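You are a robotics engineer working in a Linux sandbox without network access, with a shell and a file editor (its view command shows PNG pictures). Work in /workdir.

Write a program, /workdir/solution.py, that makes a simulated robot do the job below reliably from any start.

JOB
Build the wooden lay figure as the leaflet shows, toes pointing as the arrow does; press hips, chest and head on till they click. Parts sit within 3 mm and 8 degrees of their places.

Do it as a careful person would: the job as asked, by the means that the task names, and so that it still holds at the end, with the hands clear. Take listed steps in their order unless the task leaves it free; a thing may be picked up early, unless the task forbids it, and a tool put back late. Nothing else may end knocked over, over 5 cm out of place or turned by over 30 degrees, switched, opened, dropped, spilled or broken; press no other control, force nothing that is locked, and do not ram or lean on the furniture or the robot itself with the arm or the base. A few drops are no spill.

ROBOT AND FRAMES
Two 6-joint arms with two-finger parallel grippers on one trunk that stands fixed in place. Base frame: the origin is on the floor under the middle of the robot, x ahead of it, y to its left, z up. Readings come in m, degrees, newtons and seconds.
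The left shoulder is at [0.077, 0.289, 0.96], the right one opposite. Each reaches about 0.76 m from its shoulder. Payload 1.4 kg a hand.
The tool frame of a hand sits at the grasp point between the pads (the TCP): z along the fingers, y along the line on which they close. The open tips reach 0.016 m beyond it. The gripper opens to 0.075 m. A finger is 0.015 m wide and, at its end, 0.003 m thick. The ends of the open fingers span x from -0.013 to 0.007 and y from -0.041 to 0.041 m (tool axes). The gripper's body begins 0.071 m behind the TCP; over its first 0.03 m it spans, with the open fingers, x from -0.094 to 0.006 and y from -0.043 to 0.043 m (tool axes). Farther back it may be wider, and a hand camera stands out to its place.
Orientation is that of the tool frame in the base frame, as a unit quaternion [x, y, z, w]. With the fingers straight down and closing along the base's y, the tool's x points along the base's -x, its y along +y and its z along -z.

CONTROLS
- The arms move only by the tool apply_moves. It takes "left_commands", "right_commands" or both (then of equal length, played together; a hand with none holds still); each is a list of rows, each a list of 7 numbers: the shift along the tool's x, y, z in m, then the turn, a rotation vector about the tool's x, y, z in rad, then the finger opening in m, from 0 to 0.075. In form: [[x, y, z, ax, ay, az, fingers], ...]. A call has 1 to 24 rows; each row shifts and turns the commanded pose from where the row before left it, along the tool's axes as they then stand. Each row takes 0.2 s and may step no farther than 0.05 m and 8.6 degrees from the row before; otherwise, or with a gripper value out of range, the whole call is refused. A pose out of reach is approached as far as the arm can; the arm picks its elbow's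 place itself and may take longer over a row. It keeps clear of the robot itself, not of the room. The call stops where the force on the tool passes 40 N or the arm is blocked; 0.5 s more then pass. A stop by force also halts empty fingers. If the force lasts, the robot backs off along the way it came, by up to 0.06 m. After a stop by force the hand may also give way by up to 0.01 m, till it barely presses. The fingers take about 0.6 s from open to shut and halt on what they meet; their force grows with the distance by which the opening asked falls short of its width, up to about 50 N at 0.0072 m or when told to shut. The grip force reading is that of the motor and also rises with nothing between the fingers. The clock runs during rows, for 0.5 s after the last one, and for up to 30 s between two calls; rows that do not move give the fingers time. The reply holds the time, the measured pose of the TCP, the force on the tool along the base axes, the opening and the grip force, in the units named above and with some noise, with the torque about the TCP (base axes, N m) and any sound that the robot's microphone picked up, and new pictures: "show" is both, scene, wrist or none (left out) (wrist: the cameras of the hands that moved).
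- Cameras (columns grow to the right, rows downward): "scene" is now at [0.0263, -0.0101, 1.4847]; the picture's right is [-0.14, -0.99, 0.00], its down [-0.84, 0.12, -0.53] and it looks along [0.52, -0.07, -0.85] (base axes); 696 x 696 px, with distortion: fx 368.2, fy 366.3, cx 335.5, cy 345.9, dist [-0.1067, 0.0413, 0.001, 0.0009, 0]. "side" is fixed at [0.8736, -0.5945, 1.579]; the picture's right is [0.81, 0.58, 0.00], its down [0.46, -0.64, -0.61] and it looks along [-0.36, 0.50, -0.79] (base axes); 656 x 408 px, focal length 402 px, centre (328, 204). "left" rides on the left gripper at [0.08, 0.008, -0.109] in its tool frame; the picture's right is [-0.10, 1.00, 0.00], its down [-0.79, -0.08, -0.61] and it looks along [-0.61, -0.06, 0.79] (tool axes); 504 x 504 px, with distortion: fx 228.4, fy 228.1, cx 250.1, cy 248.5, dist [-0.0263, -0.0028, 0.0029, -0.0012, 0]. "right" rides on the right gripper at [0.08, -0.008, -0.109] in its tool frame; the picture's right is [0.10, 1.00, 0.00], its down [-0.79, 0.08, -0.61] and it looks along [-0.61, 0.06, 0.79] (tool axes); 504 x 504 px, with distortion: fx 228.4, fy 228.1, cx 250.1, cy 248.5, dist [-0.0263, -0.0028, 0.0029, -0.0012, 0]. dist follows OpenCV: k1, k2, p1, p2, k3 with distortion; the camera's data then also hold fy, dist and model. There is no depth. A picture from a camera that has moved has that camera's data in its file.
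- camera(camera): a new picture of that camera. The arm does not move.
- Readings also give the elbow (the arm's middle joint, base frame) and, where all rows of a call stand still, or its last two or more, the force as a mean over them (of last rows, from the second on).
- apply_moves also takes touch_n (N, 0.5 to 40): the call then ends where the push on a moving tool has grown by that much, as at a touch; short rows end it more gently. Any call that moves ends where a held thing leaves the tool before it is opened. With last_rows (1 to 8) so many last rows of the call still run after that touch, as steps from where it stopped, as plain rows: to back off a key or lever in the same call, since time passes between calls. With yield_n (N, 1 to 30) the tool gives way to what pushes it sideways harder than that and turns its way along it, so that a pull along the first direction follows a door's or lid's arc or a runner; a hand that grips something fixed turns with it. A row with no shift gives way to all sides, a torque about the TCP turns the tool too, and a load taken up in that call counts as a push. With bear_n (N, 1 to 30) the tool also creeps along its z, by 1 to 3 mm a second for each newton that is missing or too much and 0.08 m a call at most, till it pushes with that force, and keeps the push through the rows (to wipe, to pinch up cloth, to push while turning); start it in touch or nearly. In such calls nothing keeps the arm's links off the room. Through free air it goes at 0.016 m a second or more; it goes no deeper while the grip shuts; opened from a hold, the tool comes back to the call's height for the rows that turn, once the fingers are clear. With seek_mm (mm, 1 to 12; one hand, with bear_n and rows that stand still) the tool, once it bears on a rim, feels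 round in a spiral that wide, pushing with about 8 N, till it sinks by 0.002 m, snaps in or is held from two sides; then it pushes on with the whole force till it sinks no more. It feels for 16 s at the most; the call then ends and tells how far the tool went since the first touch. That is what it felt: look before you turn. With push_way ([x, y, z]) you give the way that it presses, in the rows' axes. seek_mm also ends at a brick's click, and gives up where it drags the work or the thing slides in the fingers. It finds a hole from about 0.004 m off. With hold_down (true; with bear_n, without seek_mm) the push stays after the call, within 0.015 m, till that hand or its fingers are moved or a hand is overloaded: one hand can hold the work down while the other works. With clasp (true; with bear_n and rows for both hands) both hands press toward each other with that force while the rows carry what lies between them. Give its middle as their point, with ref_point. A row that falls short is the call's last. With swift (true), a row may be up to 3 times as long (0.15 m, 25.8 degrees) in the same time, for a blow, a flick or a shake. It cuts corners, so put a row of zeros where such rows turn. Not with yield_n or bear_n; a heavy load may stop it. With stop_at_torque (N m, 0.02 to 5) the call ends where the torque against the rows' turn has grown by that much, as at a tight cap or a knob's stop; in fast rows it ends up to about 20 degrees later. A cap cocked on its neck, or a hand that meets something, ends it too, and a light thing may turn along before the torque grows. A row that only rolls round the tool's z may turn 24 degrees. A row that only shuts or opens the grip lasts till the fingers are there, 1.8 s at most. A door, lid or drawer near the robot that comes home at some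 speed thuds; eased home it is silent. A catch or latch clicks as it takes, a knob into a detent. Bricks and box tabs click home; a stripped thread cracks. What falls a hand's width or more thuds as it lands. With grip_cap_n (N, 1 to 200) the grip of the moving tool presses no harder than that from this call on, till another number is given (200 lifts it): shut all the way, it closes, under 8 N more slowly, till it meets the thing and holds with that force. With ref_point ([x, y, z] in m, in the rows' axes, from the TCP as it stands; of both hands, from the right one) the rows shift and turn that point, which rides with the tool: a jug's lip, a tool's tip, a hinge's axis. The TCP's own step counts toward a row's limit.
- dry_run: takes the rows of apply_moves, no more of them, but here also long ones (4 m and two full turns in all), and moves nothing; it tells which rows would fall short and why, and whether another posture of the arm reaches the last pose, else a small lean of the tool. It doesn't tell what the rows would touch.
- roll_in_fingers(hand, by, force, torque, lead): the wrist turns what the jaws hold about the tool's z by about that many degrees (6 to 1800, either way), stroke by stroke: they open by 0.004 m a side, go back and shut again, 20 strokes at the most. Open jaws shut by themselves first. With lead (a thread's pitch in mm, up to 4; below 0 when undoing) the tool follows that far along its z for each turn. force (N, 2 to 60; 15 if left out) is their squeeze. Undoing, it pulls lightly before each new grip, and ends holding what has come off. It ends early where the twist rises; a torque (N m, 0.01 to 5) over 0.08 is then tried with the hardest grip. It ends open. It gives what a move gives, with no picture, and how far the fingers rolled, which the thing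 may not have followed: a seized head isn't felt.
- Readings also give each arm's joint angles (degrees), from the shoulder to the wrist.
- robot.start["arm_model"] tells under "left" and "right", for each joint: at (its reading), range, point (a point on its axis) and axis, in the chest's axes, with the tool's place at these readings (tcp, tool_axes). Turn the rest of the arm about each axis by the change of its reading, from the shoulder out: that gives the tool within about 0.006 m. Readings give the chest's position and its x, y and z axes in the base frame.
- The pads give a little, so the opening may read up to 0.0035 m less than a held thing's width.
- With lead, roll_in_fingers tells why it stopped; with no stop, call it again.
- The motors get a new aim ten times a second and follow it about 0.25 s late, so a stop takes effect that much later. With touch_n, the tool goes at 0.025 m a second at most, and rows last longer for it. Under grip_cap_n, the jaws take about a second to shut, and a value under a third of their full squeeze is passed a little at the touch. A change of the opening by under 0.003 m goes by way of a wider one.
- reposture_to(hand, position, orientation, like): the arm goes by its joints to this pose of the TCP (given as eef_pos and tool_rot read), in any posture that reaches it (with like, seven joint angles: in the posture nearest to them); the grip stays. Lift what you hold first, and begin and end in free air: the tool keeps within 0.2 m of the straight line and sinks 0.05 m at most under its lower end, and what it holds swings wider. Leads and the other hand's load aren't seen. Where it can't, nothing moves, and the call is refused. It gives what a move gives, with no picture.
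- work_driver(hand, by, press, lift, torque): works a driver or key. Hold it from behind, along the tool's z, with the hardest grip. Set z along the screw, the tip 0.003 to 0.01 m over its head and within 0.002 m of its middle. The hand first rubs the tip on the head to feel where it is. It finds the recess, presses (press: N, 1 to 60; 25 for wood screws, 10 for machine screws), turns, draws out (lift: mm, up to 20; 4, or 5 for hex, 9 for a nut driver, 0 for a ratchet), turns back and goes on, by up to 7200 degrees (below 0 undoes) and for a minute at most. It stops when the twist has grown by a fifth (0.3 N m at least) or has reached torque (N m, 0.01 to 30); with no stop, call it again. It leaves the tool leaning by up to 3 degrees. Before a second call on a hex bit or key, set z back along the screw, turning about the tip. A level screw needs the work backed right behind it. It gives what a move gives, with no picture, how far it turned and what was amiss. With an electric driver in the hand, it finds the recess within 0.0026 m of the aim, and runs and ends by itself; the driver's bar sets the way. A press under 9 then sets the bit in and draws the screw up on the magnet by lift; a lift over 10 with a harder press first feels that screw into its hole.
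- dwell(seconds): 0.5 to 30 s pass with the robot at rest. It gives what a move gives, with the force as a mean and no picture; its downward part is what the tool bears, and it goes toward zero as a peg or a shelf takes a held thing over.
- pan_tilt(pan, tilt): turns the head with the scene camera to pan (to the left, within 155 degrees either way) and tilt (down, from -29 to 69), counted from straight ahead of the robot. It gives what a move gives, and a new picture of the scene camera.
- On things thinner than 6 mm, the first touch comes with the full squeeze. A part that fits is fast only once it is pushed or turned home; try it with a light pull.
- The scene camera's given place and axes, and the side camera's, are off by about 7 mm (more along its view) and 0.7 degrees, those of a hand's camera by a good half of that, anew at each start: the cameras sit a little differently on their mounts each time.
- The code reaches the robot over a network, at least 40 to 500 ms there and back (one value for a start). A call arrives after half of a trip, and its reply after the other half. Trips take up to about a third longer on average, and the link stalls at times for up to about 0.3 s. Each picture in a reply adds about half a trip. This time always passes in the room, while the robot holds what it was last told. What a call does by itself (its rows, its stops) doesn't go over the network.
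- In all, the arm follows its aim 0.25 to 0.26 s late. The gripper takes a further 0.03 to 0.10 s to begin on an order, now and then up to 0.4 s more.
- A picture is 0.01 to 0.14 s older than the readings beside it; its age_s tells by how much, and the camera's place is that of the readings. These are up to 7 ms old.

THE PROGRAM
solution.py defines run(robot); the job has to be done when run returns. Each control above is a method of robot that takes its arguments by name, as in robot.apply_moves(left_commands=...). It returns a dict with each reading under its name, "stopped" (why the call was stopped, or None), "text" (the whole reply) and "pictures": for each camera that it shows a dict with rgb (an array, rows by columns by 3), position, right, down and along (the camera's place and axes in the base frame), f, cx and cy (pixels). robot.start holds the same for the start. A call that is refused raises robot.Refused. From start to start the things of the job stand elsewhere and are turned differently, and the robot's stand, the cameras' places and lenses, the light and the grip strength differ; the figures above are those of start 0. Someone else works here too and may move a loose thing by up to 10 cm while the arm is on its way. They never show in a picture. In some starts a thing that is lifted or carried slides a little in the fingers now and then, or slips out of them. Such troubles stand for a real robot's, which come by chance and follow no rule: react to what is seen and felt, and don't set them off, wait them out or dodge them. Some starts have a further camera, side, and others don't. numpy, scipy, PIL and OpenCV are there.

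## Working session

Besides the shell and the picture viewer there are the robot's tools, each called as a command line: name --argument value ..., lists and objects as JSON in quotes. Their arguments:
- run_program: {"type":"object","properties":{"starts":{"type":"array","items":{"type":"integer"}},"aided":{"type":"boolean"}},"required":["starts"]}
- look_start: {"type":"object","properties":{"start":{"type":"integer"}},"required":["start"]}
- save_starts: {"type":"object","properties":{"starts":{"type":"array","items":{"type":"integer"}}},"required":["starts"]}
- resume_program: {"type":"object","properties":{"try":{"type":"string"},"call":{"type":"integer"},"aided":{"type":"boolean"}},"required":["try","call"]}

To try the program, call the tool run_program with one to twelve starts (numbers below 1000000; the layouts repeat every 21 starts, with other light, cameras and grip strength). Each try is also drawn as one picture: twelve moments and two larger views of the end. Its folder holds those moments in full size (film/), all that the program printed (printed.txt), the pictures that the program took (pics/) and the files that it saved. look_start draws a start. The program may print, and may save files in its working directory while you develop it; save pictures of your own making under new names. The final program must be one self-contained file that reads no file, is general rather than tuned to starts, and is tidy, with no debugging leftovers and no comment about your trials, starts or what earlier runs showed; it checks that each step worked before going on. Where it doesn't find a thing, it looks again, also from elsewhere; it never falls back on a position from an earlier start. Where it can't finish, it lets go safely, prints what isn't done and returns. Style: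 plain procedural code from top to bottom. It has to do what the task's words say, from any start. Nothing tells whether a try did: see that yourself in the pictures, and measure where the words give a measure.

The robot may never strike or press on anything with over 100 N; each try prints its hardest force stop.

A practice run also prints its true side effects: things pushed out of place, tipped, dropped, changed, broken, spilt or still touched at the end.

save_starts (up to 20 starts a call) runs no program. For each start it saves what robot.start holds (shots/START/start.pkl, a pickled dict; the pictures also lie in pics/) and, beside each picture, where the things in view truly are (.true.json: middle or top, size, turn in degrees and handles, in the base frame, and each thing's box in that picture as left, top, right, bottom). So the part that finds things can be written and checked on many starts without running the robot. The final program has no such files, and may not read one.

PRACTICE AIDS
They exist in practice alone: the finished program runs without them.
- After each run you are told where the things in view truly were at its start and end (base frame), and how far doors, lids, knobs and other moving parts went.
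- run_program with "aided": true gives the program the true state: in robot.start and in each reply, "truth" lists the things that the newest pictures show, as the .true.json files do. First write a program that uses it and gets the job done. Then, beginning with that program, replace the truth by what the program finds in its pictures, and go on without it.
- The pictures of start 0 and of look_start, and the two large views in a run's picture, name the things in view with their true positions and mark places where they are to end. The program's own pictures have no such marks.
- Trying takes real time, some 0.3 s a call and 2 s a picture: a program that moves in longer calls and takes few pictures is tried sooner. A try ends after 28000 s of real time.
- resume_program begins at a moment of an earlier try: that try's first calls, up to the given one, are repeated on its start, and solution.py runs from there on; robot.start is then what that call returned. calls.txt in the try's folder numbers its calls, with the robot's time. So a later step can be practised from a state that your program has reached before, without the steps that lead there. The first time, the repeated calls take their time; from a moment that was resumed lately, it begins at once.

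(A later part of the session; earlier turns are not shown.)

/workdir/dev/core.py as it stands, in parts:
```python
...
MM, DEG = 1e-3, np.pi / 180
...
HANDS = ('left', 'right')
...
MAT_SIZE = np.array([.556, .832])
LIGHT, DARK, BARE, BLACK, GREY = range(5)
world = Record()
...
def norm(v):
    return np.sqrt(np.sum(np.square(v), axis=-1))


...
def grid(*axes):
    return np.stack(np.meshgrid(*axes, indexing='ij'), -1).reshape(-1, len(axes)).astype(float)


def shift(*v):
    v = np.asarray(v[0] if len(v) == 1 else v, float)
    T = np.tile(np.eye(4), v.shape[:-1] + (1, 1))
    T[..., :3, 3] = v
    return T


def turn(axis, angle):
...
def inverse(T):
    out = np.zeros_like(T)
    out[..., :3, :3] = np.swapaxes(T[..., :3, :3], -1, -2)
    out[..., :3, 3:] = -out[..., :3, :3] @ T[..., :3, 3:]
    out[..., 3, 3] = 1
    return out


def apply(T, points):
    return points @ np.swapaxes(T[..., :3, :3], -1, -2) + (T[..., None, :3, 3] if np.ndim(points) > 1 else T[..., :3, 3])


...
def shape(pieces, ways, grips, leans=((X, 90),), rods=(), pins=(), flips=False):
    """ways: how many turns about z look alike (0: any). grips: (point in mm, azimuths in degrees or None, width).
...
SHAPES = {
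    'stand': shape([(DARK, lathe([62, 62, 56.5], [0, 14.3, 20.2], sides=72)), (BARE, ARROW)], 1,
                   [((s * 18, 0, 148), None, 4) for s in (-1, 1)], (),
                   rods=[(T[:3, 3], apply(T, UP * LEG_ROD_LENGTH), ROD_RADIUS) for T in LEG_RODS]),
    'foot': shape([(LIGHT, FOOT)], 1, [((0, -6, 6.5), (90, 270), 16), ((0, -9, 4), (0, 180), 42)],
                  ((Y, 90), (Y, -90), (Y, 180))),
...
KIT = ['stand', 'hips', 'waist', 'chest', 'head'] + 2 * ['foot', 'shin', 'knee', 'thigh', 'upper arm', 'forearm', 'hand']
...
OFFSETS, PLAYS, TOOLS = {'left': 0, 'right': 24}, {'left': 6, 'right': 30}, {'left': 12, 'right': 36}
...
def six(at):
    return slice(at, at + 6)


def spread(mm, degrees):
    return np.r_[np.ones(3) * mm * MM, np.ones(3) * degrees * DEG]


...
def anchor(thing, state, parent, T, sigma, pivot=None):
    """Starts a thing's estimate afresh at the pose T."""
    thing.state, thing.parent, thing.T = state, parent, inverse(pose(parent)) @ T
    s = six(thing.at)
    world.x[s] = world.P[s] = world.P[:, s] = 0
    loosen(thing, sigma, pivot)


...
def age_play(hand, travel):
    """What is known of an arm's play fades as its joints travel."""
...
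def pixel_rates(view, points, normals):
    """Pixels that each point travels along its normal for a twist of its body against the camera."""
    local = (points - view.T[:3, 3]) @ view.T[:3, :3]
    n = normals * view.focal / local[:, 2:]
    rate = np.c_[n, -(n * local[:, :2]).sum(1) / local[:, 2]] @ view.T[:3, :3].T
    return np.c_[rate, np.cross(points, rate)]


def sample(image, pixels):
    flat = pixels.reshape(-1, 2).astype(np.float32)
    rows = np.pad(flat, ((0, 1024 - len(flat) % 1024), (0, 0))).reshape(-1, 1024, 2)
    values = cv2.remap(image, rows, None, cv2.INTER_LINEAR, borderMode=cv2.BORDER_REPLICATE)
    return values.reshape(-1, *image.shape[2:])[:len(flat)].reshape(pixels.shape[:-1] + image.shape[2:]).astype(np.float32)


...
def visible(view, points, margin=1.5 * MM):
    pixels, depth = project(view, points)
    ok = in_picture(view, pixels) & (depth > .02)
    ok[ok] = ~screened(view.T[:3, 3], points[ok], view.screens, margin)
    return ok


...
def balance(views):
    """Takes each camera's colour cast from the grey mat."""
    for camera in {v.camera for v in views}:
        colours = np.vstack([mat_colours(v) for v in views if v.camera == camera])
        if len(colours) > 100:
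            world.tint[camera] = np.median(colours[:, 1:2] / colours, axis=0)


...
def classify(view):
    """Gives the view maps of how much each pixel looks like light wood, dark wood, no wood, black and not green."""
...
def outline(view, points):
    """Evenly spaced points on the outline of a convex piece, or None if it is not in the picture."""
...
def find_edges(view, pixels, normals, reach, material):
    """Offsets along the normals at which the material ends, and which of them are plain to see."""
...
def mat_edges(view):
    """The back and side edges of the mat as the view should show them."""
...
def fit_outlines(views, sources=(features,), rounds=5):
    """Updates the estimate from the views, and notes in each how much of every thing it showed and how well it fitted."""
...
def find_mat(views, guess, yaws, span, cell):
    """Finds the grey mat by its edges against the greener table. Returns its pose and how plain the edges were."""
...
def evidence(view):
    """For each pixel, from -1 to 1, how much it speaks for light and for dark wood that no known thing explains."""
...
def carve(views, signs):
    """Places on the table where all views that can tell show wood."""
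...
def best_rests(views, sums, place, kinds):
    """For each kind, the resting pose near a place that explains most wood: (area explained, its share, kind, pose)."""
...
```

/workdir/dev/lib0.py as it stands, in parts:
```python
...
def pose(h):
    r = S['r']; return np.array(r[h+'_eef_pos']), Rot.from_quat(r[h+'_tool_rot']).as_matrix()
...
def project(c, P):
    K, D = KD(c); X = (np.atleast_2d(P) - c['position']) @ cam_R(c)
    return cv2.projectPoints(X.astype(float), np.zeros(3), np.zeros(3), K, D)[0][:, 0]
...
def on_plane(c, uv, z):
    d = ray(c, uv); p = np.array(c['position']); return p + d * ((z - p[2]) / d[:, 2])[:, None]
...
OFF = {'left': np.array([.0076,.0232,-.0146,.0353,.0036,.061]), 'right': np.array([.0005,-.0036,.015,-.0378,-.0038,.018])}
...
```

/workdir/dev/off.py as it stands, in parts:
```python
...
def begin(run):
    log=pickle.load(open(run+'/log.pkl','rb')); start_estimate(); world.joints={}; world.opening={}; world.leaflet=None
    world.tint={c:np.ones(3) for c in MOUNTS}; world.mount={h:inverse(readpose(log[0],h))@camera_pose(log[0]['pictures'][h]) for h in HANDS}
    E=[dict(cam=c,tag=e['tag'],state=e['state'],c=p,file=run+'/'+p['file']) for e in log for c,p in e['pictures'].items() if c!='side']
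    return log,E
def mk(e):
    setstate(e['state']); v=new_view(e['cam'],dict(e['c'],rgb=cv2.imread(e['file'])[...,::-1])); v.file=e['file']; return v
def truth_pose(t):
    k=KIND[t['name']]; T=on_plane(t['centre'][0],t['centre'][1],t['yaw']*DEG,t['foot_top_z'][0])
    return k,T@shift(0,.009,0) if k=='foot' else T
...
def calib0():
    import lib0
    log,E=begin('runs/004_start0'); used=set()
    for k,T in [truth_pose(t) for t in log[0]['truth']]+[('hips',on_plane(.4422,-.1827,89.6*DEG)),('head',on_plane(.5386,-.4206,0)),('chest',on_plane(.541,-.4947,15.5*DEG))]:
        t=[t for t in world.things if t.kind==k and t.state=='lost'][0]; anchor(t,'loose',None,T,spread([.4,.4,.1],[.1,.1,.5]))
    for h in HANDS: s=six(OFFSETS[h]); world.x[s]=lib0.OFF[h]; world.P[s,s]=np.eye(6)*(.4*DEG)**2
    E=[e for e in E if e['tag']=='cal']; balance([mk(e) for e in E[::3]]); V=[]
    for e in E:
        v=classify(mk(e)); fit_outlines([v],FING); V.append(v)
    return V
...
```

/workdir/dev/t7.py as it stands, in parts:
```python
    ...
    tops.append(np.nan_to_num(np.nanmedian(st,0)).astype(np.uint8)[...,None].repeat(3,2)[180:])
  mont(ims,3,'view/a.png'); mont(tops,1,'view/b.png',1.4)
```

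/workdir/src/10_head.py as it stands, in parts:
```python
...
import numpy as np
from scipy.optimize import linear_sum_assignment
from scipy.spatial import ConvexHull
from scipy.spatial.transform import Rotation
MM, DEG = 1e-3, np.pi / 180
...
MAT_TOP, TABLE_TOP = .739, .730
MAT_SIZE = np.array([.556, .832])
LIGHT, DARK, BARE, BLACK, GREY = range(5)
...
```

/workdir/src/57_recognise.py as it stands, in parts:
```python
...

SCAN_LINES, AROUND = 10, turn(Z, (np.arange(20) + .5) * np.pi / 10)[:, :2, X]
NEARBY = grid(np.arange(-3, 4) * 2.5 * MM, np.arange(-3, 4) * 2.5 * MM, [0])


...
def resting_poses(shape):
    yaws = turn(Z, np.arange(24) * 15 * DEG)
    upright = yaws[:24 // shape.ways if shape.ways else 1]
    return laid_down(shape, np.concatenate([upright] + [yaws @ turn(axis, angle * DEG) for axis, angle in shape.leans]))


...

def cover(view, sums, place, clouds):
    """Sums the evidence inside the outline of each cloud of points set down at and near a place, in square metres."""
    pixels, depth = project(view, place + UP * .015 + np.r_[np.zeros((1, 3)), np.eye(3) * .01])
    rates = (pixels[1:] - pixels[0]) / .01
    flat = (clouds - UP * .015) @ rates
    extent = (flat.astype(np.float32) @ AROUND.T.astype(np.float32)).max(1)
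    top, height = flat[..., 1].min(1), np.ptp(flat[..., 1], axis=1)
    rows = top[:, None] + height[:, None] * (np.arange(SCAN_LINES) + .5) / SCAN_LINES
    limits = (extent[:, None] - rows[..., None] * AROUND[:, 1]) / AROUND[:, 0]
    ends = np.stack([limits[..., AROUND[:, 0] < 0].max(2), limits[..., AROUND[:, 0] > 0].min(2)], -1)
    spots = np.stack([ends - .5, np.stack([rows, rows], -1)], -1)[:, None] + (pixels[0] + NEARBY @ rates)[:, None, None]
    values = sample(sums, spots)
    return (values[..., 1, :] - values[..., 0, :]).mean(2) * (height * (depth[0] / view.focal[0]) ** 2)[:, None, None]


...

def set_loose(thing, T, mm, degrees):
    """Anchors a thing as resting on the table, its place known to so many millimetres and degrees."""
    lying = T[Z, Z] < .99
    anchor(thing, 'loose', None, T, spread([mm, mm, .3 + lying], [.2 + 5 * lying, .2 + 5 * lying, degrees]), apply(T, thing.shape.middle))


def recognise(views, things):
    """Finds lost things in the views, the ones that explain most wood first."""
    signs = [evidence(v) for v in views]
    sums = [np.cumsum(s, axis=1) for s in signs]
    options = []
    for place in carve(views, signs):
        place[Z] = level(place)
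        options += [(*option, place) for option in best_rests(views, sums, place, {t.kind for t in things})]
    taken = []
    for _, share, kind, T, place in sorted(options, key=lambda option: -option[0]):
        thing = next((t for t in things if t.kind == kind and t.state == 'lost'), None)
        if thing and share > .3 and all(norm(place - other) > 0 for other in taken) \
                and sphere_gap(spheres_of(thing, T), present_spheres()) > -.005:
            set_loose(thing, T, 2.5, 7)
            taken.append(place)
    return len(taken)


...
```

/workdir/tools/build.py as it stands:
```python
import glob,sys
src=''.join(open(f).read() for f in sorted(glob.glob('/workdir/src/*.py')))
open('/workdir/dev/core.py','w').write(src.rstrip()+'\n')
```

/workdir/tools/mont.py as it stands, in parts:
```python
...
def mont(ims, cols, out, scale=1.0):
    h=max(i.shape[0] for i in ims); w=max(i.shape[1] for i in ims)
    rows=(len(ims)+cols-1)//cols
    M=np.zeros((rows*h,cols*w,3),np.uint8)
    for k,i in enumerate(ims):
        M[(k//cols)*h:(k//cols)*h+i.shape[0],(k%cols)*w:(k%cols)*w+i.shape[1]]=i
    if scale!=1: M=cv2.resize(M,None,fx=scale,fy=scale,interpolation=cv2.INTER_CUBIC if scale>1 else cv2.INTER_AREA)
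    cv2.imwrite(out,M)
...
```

View /workdir/view/a.png

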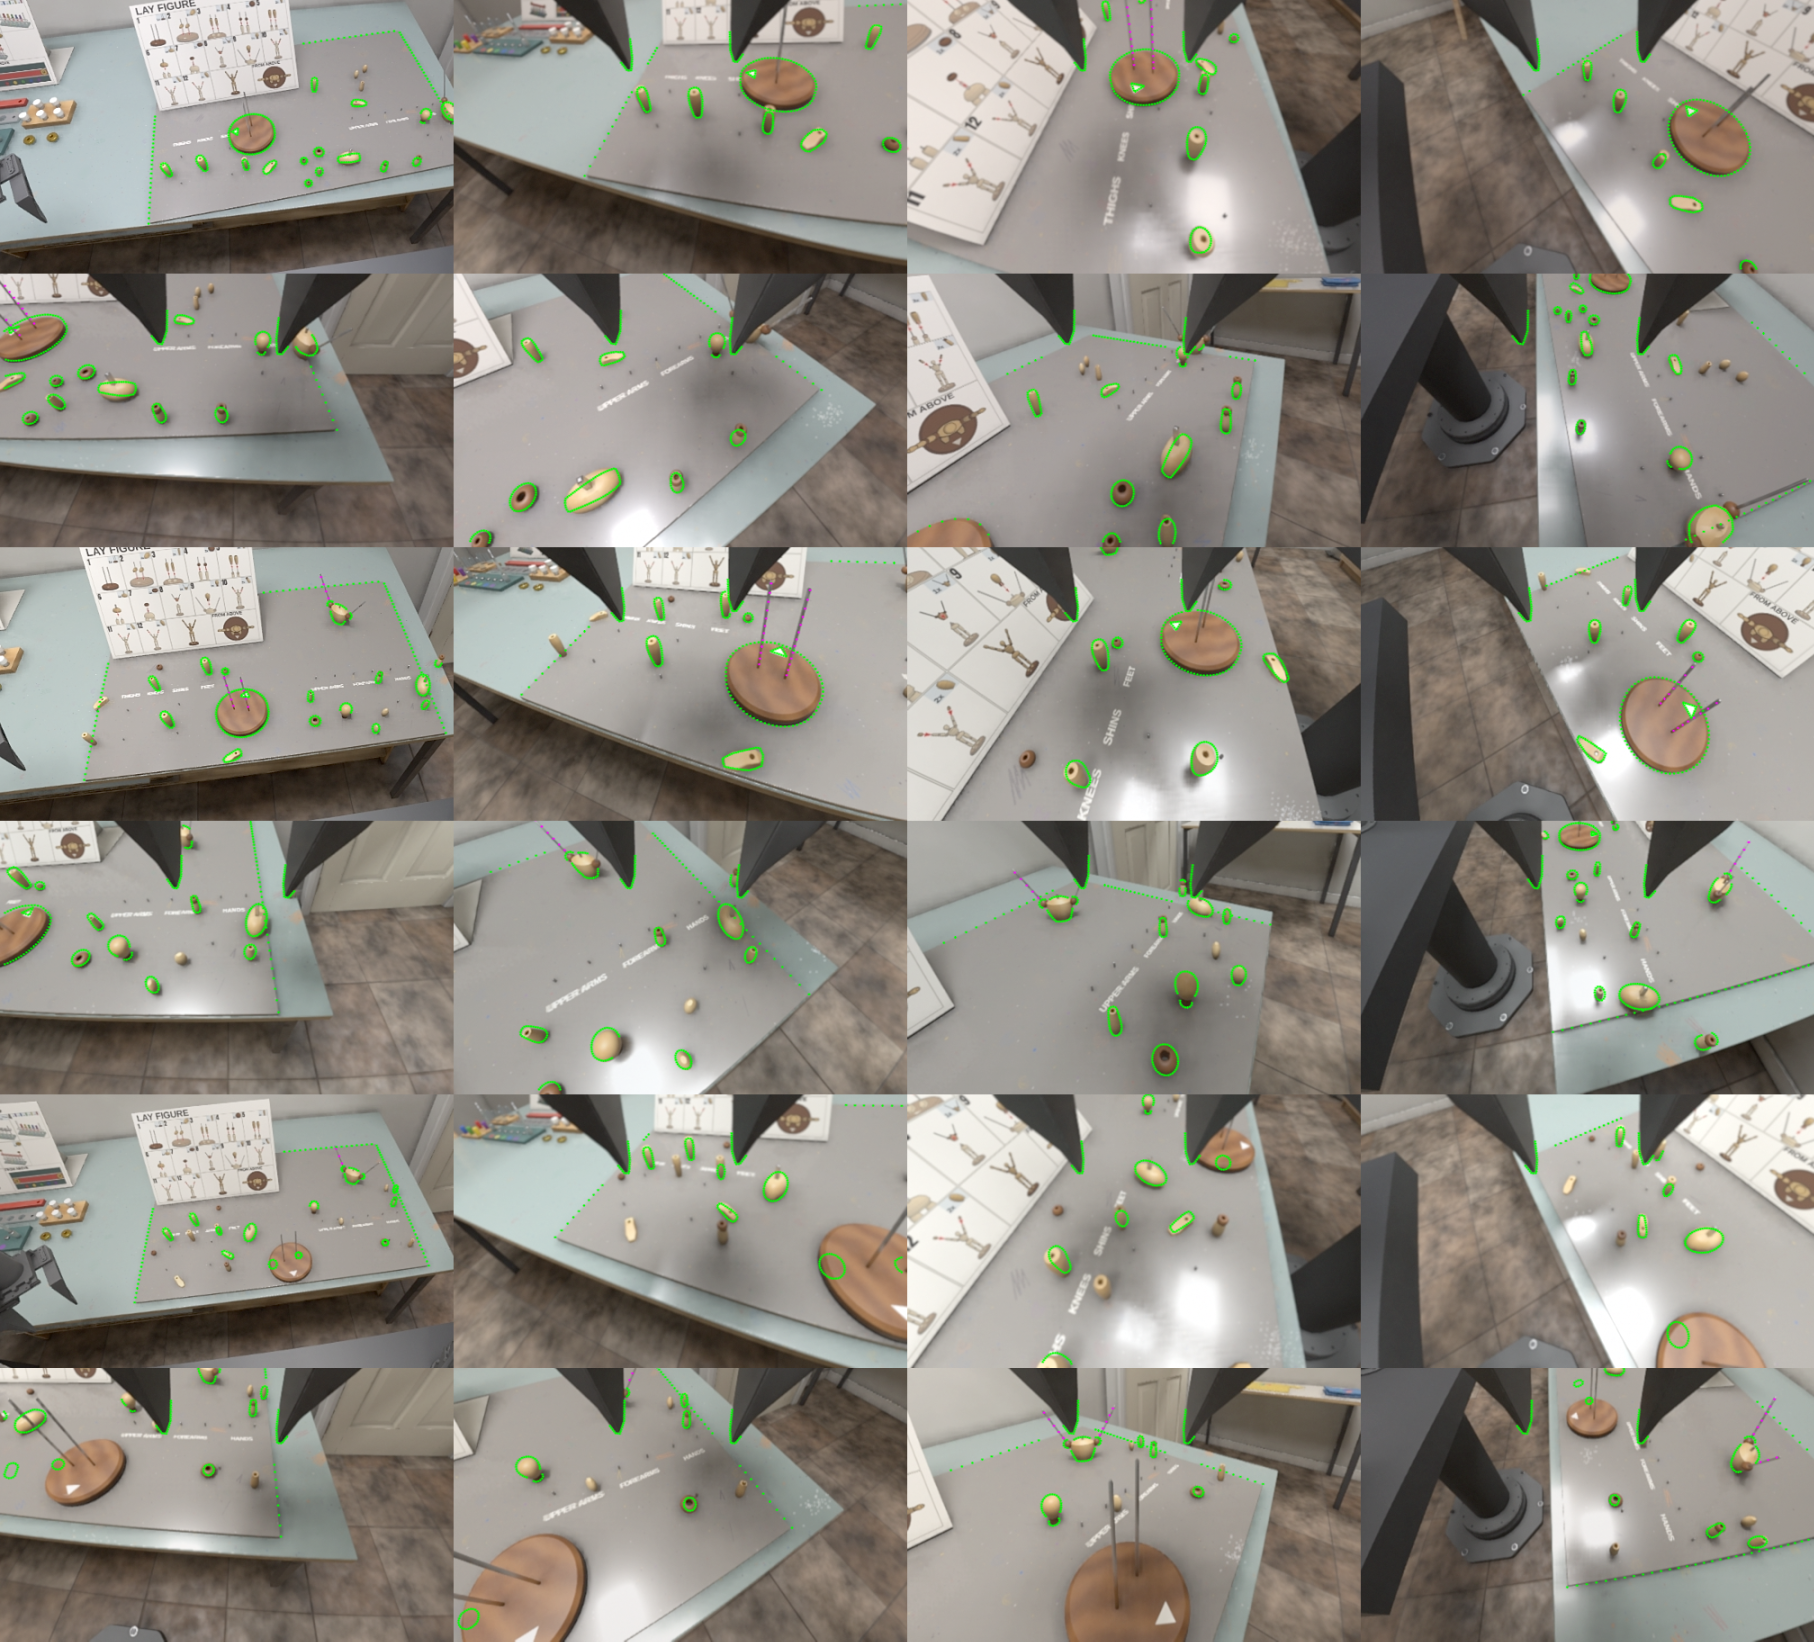

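```bash
cd /workdir; cat > dev/t9.py <<'E'
from off import *
from t7 import report
import lib0
def sweep(views,sources,rounds):
    for v in views:
        for h in HANDS: age_play(h,np.ones(6))
        fit_outlines([v],sources,rounds)
log,E=begin('runs/004_start0')
e=[e for e in E if e['tag']=='scene'][0]; C=[e for e in E if e['tag']=='cal']
sc=mk(e); T,s=find_mat([sc],on_plane(.6,0,0),np.arange(-70,71,3)*DEG,.35,.01); anchor(world.mat,'fixed',None,T,spread([15,15,0],[0,0,2]))
TT=[truth_pose(t) for t in log[0]['truth']]+[('hips',on_plane(.4422,-.1827,89.6*DEG)),('head',on_plane(.5386,-.4206,0)),('chest',on_plane(.541,-.4947,15.5*DEG))]
for k,T in TT:
    t=[t for t in world.things if t.kind==k and t.state=='lost'][0]; anchor(t,'loose',None,T,spread([.4,.4,.1],[.1,.1,.5]))
for h in HANDS: s=six(OFFSETS[h]); world.x[s]=lib0.OFF[h]; world.P[s,s]=np.eye(6)*(.4*DEG)**2
A=[sc]+[mk(c) for c in C]; balance(A); [classify(v) for v in A]; sweep(A[1:]+A[:1],(fingertips,features),5)
# mat edges
x=world.x.copy(); P=world.P.copy(); keep=[v.T.copy() for v in A]
def edge_res():
    out={0:[],1:[],2:[]}
    for v in A:
        for f in mat_edges(v):
            loc=apply(inverse(pose(world.mat)),f.points); k=0 if abs(loc[:,0]-MAT_SIZE[0]/2).max()<1e-4 else 1 if loc[0,1]>0 else 2
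            o,pl=find_edges(v,f.pixels,f.normals,8,GREY); out_dir=pose(world.mat)[:3,0] if k==0 else pose(world.mat)[:3,1]*(1 if k==1 else -1)
            rate=pixel_rates(v,f.points,f.normals)[:,:3]@out_dir
            out[k]+=list(np.c_[loc[:,1 if k==0 else 0],o/rate,loc[:,2]][pl&(rate>300)])
    return {k:np.array(a) for k,a in out.items()}
for it in range(2):
    R=edge_res(); 
    for k,a in R.items(): print(k,len(a),np.polyfit(a[:,0],a[:,1],1)*[57.3,1e3],np.median(a[:,1])*1e3,a[:,1].std()*1e3)
    world.mat.T=world.mat.T@shift(np.median(R[0][:,1]),(np.median(R[1][:,1])-np.median(R[2][:,1]))/2,0)@turn(Z,-np.polyfit(R[2][:,0],R[2][:,1],1)[0]/2+np.polyfit(R[1][:,0],R[1][:,1],1)[0]/2)
V=[sc]+[A[1+i] for i in (3,6,10,12,1,16,19,22,29,31)]
for t in world.things: t.state='lost'
signs=[evidence(v) for v in V]; sums=[np.cumsum(s,axis=1) for s in signs]
for place in carve(V,signs):
    k,T=min(TT,key=lambda a:norm(apply(a[1],SHAPES[a[0]].middle)[:2]-place[:2]))
    o=sorted(best_rests(V,sums,place,set(KIT)),key=lambda o:-o[0])[:4]
    print(k,(place-apply(T,SHAPES[k].middle))[:2]*1e3,[(q[2],int(q[0]*1e6),round(q[1],2),int(np.degrees(np.arccos(min(1,q[3][2,2]))))) for q in o])
cv2.imwrite('view/a.png',np.vstack([np.hstack([(127+127*signs[i][:300,:504,c]).astype(np.uint8) for i in (1,7,9)]) for c in (0,1)]))
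xs,ys=np.arange(.12,-.33,-.001),np.arange(.5,-.5,-.001); Pp=apply(pose(world.mat),grid(xs,ys,[0.001])); st=[]
for v in A[1:]:
    im=sample(v.rgb,project(v,Pp)[0]).mean(1); im[~visible(v,Pp,.004)|(norm(Pp-v.T[:3,3])>.42)]=np.nan; st.append(im.reshape(len(xs),len(ys)))
cv2.imwrite('view/b.png',cv2.resize(np.nan_to_num(np.nanmedian(st,0)).astype(np.uint8),None,fx=2,fy=2))
pickle.dump((pose(world.mat),[(v.T,v.file) for v in A]),open('dev/cal0b.pkl','wb'))
E
python dev/t9.py 2>&1 | grep -v -i warn | sed 's/np.float64//g'
```

```text
  for k,a in R.items(): print(k,len(a),np.polyfit(a[:,0],a[:,1],1)*[57.3,1e3],np.median(a[:,1])*1e3,a[:,1].std()*1e3)
  cv2.imwrite('view/b.png',cv2.resize(np.nan_to_num(np.nanmedian(st,0)).astype(np.uint8),None,fx=2,fy=2))
0 1 [ 0.78 -3.5 ] -7.004627714538015 0.0
1 182 [-0.6 13.6] 15.065139629114272 3.2074426974732195
2 124 [ 0.56 -4.33] -5.019128449279842 5.3465857227582605
0 3 [1.75 9.41] 2.002618184782937 0.5935389945844687
1 253 [-0.32  4.54] 4.921923775338861 2.157761057960926
2 139 [0.19 4.13] 4.0650907297846475 2.2820123581359386
upper arm [0.67 0.06] [('forearm', 191, (0.56), 0), ('upper arm', 184, (0.38), 0), ('hand', 174, (0.59), 0), ('shin', 72, (0.13), 0)]
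upper arm [ 0.34 -0.06] [('forearm', 191, (0.57), 0), ('upper arm', 190, (0.4), 0), ('hand', 181, (0.61), 0), ('shin', 100, (0.19), 0)]
knee [0.34 0.62] [('knee', 144, (0.59), 0), ('waist', -11, (-0.03), 90), ('hand', -134, (-0.44), 0), ('forearm', -198, (-0.53), 0)]
forearm [ 0.66 -0.72] [('hand', 145, (0.47), 0), ('forearm', 122, (0.32), 0), ('knee', -40, (-0.17), 90), ('upper arm', -40, (-0.07), 0)]
hips [2.2  0.14] [('hips', 1399, (0.89), 0), ('thigh', 975, (0.96), 90), ('head', 877, (0.84), 90), ('shin', 703, (0.99), 90)]
foot [0.1  0.37] [('foot', 435, (0.66), 0), ('forearm', 383, (0.84), 90), ('hand', 369, (0.85), 90), ('upper arm', 321, (0.5), 90)]
chest [-55.38 -68.05] [('knee', -78, (-0.33), 90), ('waist', -140, (-0.39), 45), ('hand', -180, (-0.53), 90), ('forearm', -190, (-0.51), 90)]
knee [0.26 0.63] [('knee', 125, (0.52), 0), ('waist', -25, (-0.06), 45), ('hand', -146, (-0.46), 0), ('forearm', -211, (-0.57), 0)]
waist [ 1.17 -0.14] [('waist', 396, (0.77), 0), ('knee', 239, (0.94), 90), ('hand', -33, (-0.08), 90), ('forearm', -102, (-0.26), 0)]
shin [0.2  0.22] [('shin', 337, (0.62), 0), ('thigh', 229, (0.29), 0), ('forearm', 203, (0.6), 0), ('upper arm', 169, (0.36), 0)]
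thigh [0.86 0.7 ] [('thigh', 492, (0.67), 0), ('shin', 449, (0.89), 0), ('forearm', 270, (0.86), 0), ('upper arm', 267, (0.61), 0)]
thigh [7.74 9.64] [('shin', 502, (0.82), 0), ('thigh', 437, (0.49), 0), ('upper arm', 343, (0.65), 0), ('forearm', 321, (0.85), 0)]
chest [ 10.87 -10.42] [('chest', 1602, (0.56), 0), ('hips', 1595, (0.96), 90), ('thigh', 1041, (1.04), 90), ('head', 977, (0.95), 90)]
head [ 9.36 -3.63] [('head', 563, (0.62), 0), ('thigh', 484, (0.55), 0), ('shin', 467, (0.77), 0), ('upper arm', 347, (0.66), 0)]
stand [ 2.97 -1.56] [('stand', 8374, (0.77), 0), ('waist', 492, (0.96), 45), ('chest', 326, (0.1), 90), ('knee', 235, (0.99), 90)]
foot [0.95 1.62] [('foot', 343, (0.59), 0), ('hand', 301, (0.83), 90), ('forearm', 298, (0.73), 90), ('upper arm', 233, (0.4), 90)]
forearm [ 1.65 -1.53] [('hand', 145, (0.42), 0), ('forearm', 121, (0.29), 0), ('upper arm', -13, (-0.02), 0), ('knee', -39, (-0.17), 90)]
shin [ 3.21 -1.95] [('shin', 395, (0.53), 0), ('forearm', 278, (0.61), 0), ('upper arm', 252, (0.39), 0), ('hand', 222, (0.61), 0)]
hand [ 2.47 -2.16] [('hand', 125, (0.36), 0), ('forearm', 66, (0.16), 0), ('upper arm', -50, (-0.08), 0), ('knee', -53, (-0.24), 90)]
hand [ 1.91 -0.76] [('hand', 182, (0.52), 0), ('forearm', 91, (0.21), 0), ('foot', 0, (0.0), 90), ('knee', -21, (-0.09), 90)]
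```

View /workdir/view/a.png

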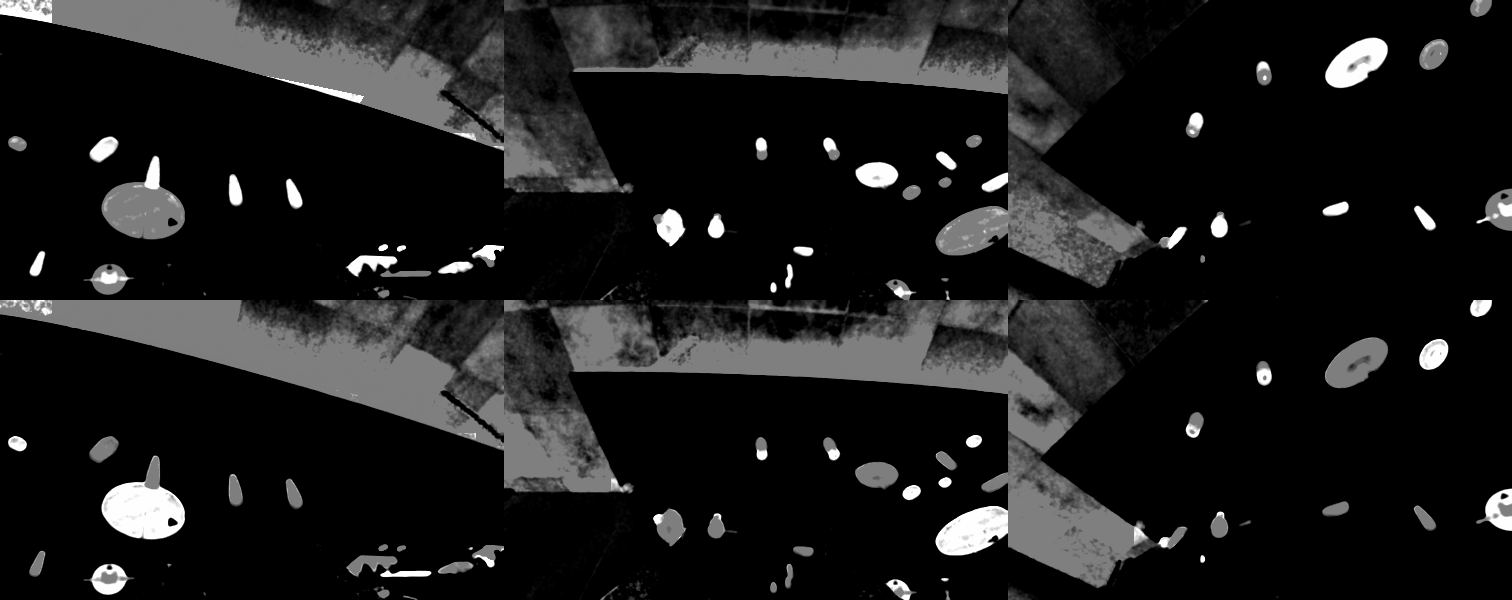

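View /workdir/view/b.png

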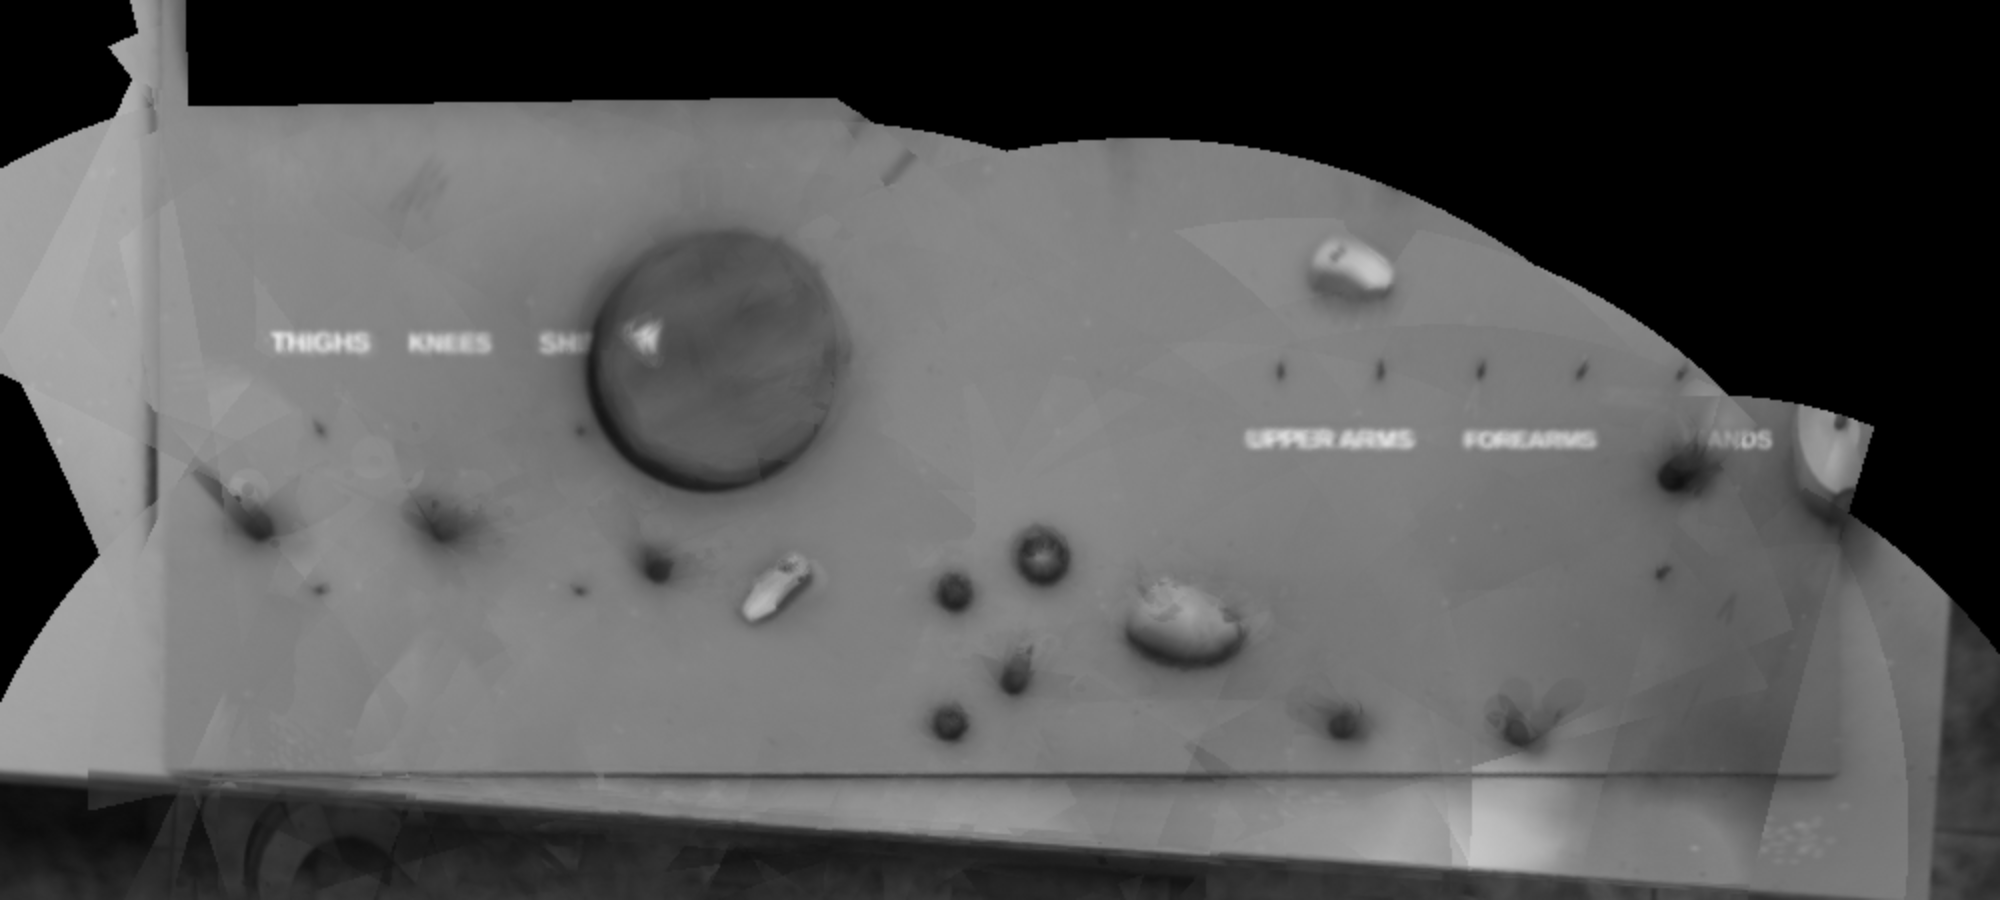

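```bash
cd /workdir; python - <<'E'
s=open('src/10_head.py').read()
s=s.replace("[.556, .832]","[.55, .84]")
open('src/10_head.py','w').write(s)
s=open('src/57_recognise.py').read()
s=s.replace("""SCAN_LINES, AROUND = 10, turn(Z, (np.arange(20) + .5) * np.pi / 10)[:, :2, X]
NEARBY = grid(np.arange(-3, 4) * 2.5 * MM, np.arange(-3, 4) * 2.5 * MM, [0])
""","""SCAN_LINES, AROUND = (np.arange(10) + .5) / 10, turn(Z, (np.arange(20) + .5) * np.pi / 10)[:, :2, X]
NEARBY = grid(np.arange(-3, 4), np.arange(-3, 4), [0])
SIGNS = {LIGHT: np.array([1, 0]), DARK: np.array([0, 1]), BARE: np.array([0, -1])}
""")
a=s.index('def cover'); b=s.index('def set_loose')
s=s[:a]+'''def cover(view, sums, shape, poses, offsets):
    """The evidence inside the shape's outline for each pose and offset, and the outline's area, in square metres."""
    centre = poses[:, :3, 3].mean(0)
    pixels, depth = project(view, centre + np.r_[np.zeros((1, 3)), offsets])
    main, total, areas = SIGNS[shape.pieces[0][0]], 0, []
    for points, sign in [(shape.points, main)] + [(p, .7 * (SIGNS[m] - main)) for m, p in shape.pieces[1:]]:
        flat = project(view, apply(poses, points[::2 * (len(points) // 200) + 1]).reshape(-1, 3))[0].reshape(len(poses), -1, 2)
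        height = np.ptp(flat[..., 1], axis=1)[:, None]
        rows = flat[..., 1].min(1)[:, None] + height * SCAN_LINES
        limits = ((flat @ AROUND.T).max(1)[:, None] - rows[..., None] * AROUND[:, 1]) / AROUND[:, 0]
        left, right = limits[..., AROUND[:, 0] < 0].max(2), limits[..., AROUND[:, 0] > 0].min(2)
        before, through = (sample(sums, np.float32(np.stack([x - .5, rows], -1))[:, None] + np.float32(pixels[1:] - pixels[0])[:, None])
                           for x in (left, right))
        total = total + (through - before).mean(2) @ sign * height
        areas.append((right - left).mean(1) * height[:, 0])
    scale = (depth[0] / view.focal[0]) ** 2
    return total * scale, areas[0] * scale


def best_rest(sights, place, shape):
    """The resting pose near a place that explains most wood, the area that it explains and that area's share."""
    poses = shift(place) @ resting_poses(shape)
    rough = sum(cover(*sight, shape, poses, NEARBY * 4 * MM)[0] for sight in sights[:3])
    keep = np.argsort(-rough.max(1) - (poses[:, Z, Z] > .99) * .1 * rough.max())[:14]
    poses = shift(NEARBY[rough[keep].argmax(1)] * 4 * MM) @ poses[keep]
    fine, areas = zip(*[cover(*sight, shape, poses, NEARBY * 1.3 * MM) for sight in sights])
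    slack = maximum_filter(np.reshape(fine, (len(sights), -1, 7, 7)), (1, 1, 3, 3)).reshape(np.shape(fine))
    score = (.85 * slack + .15 * np.array(fine)).mean(0)
    k, n = np.unravel_index(score.argmax(), score.shape)
    return shift(NEARBY[n] * 1.3 * MM) @ poses[k], score.max(), score.max() / np.mean(areas, 0)[k]


def sights_of(place, views, sums):
    """The sharpest views that show a place, each with its sums of evidence along the rows."""
    probes = place + grid([-.008, .008], [-.008, .008], [.005, .035])
    sights = [(v, s) for v, s in zip(views, sums) if visible(v, probes).all()]
    sights.sort(key=lambda sight: norm(sight[0].T[:3, 3] - place) / sight[0].focal[0])
    return sights[:5]


'''+s[b:]
s=s.replace("""        options += [(*option, place) for option in best_rests(views, sums, place, {t.kind for t in things})]
""","""        sights = sights_of(place, views, sums)
        options += [(*best_rest(sights, place, SHAPES[kind]), kind, place) for kind in {t.kind for t in things} if sights]
""").replace("for _, share, kind, T, place in sorted(options, key=lambda option: -option[0]):","for T, _, share, kind, place in sorted(options, key=lambda option: -option[1]):")
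open('src/57_recognise.py','w').write(s)
s=open('src/10_head.py').read()
s=s.replace("from scipy.optimize import linear_sum_assignment\n","from scipy.ndimage import maximum_filter\n")
open('src/10_head.py','w').write(s)
s=open('dev/t9.py').read()
s=s.replace("""    o=sorted(best_rests(V,sums,place,set(KIT)),key=lambda o:-o[0])[:4]
""","""    si=sights_of(place,V,sums); o=sorted([(a,sh,kk,G) for kk in set(KIT) for G,a,sh in [best_rest(si,place,SHAPES[kk])]],key=lambda o:-o[0])[:4]; print(len(si),end=' ')
""").replace("signs=[evidence","t0=time.time(); signs=[evidence").replace("cv2.imwrite('view/a.png'","print(time.time()-t0); cv2.imwrite('view/a.png'")
open('dev/t9.py','w').write(s)
E
python tools/build.py; python dev/t9.py 2>&1 | grep -v -i warn | sed 's/np.float64//g'
```

```text
  cv2.imwrite('view/b.png',cv2.resize(np.nan_to_num(np.nanmedian(st,0)).astype(np.uint8),None,fx=2,fy=2))
0 2 [-1.16 -8.6 ] -3.5641031599734476 0.2099147031264677
1 205 [-1.07  9.53] 11.160199230098494 2.664274527404128
2 118 [ 0.29 -7.26] -9.019132408008646 7.8150829637625705
0 3 [-0.62 -1.16] 1.7432756990441578 0.2653871325259265
1 257 [-0.29  0.82] 0.8637581465617526 2.284539637751796
2 133 [0.09 0.69] 0.42106050408231727 3.109495934579838
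5 upper arm [ 0.68 -0.2 ] [('forearm', 181, (0.55), 0), ('upper arm', 180, (0.39), 0), ('hand', 165, (0.57), 0), ('shin', 58, (0.11), 0)]
5 upper arm [ 0.1  -0.02] [('upper arm', 200, (0.43), 0), ('forearm', 189, (0.58), 0), ('hand', 178, (0.61), 0), ('shin', 57, (0.1), 0)]
5 knee [-0.12  0.81] [('knee', 155, (0.64), 0), ('waist', 5, (0.01), 90), ('hand', -135, (-0.41), 0), ('forearm', -215, (-0.51), 90)]
5 forearm [ 0.27 -1.16] [('hand', 168, (0.53), 0), ('forearm', 129, (0.32), 0), ('knee', -33, (-0.15), 90), ('foot', -59, (-0.12), 90)]
5 hips [2.25 0.13] [('hips', 1443, (0.89), 0), ('thigh', 1002, (0.96), 90), ('head', 852, (0.8), 90), ('shin', 728, (0.95), 90)]
5 foot [0.02 0.65] [('foot', 487, (0.66), 0), ('forearm', 434, (0.89), 90), ('hand', 401, (0.9), 90), ('upper arm', 364, (0.53), 90)]
5 chest [-56.21 -69.21] [('knee', -68, (-0.29), 90), ('waist', -135, (-0.37), 45), ('hand', -159, (-0.47), 90), ('forearm', -171, (-0.48), 90)]
5 knee [0.55 0.78] [('knee', 137, (0.59), 0), ('waist', -26, (-0.07), 45), ('hand', -144, (-0.44), 0), ('forearm', -211, (-0.54), 0)]
5 waist [ 0.92 -0.36] [('waist', 446, (0.86), 0), ('knee', 251, (0.96), 90), ('hand', -20, (-0.06), 0), ('forearm', -93, (-0.22), 0)]
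5 shin [0.28 0.43] [('shin', 386, (0.64), 0), ('forearm', 273, (0.75), 0), ('thigh', 265, (0.3), 0), ('hand', 216, (0.71), 0)]
5 thigh [0.75 0.68] [('thigh', 513, (0.66), 0), ('shin', 507, (0.95), 0), ('forearm', 303, (0.94), 0), ('upper arm', 270, (0.6), 0)]
5 thigh [7.05 8.64] [('shin', 498, (0.87), 0), ('thigh', 423, (0.51), 0), ('forearm', 306, (0.88), 0), ('upper arm', 283, (0.56), 0)]
1 chest [ 11.09 -10.02] [('chest', 1775, (0.58), 0), ('hips', 1641, (0.96), 90), ('thigh', 1039, (0.98), 90), ('head', 952, (0.85), 90)]
5 head [ 9.21 -3.66] [('head', 567, (0.59), 0), ('thigh', 526, (0.54), 0), ('shin', 506, (0.74), 0), ('upper arm', 359, (0.62), 0)]
5 stand [ 3.01 -1.53] [('stand', 9935, (0.86), 0), ('waist', 513, (1.0), 45), ('chest', 462, (0.14), 90), ('knee', 240, (1.0), 90)]
5 foot [0.88 1.85] [('foot', 390, (0.62), 0), ('forearm', 348, (0.8), 90), ('hand', 331, (0.89), 90), ('upper arm', 274, (0.45), 90)]
5 forearm [ 1.74 -1.2 ] [('hand', 194, (0.56), 0), ('forearm', 181, (0.41), 0), ('upper arm', 14, (0.02), 0), ('knee', -26, (-0.12), 90)]
5 shin [ 3.28 -2.21] [('shin', 452, (0.54), 0), ('forearm', 342, (0.71), 0), ('upper arm', 288, (0.41), 0), ('hand', 264, (0.7), 0)]
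5 hand [ 2.33 -2.16] [('hand', 147, (0.41), 0), ('forearm', 76, (0.17), 0), ('shin', 48, (0.07), 90), ('thigh', -10, (-0.01), 90)]
5 hand [ 2.02 -0.77] [('hand', 207, (0.58), 0), ('forearm', 111, (0.24), 0), ('shin', 53, (0.08), 90), ('foot', 22, (0.04), 90)]
4.08955192565918
```

```bash
cd /workdir; cat >> dev/t9.py <<'E'
ims=[]
for kind,T in [a for a in TT if a[0] in('forearm','thigh','upper arm','foot')][:6]:
    for v,s in sights_of(T[:3,3],V,signs)[:3]:
        o=outline(v,apply(T,SHAPES[kind].points)); x0,y0=(o.pixels.mean(0)-22).astype(int); k=6
        for src in (v.rgb[...,::-1],(127+127*s[...,:1].repeat(3,2)).astype(np.uint8)):
            im=cv2.resize(src[max(y0,0):y0+44,max(x0,0):x0+44],None,fx=k,fy=k,interpolation=cv2.INTER_NEAREST)
            cv2.polylines(im,[np.int32((o.hull-[x0,y0]+.5)*k)],True,(0,255,0)); ims.append(im)
mont(ims,6,'view/a.png')
E
python dev/t9.py >/dev/null 2>&1
```

```text
(no output)
```

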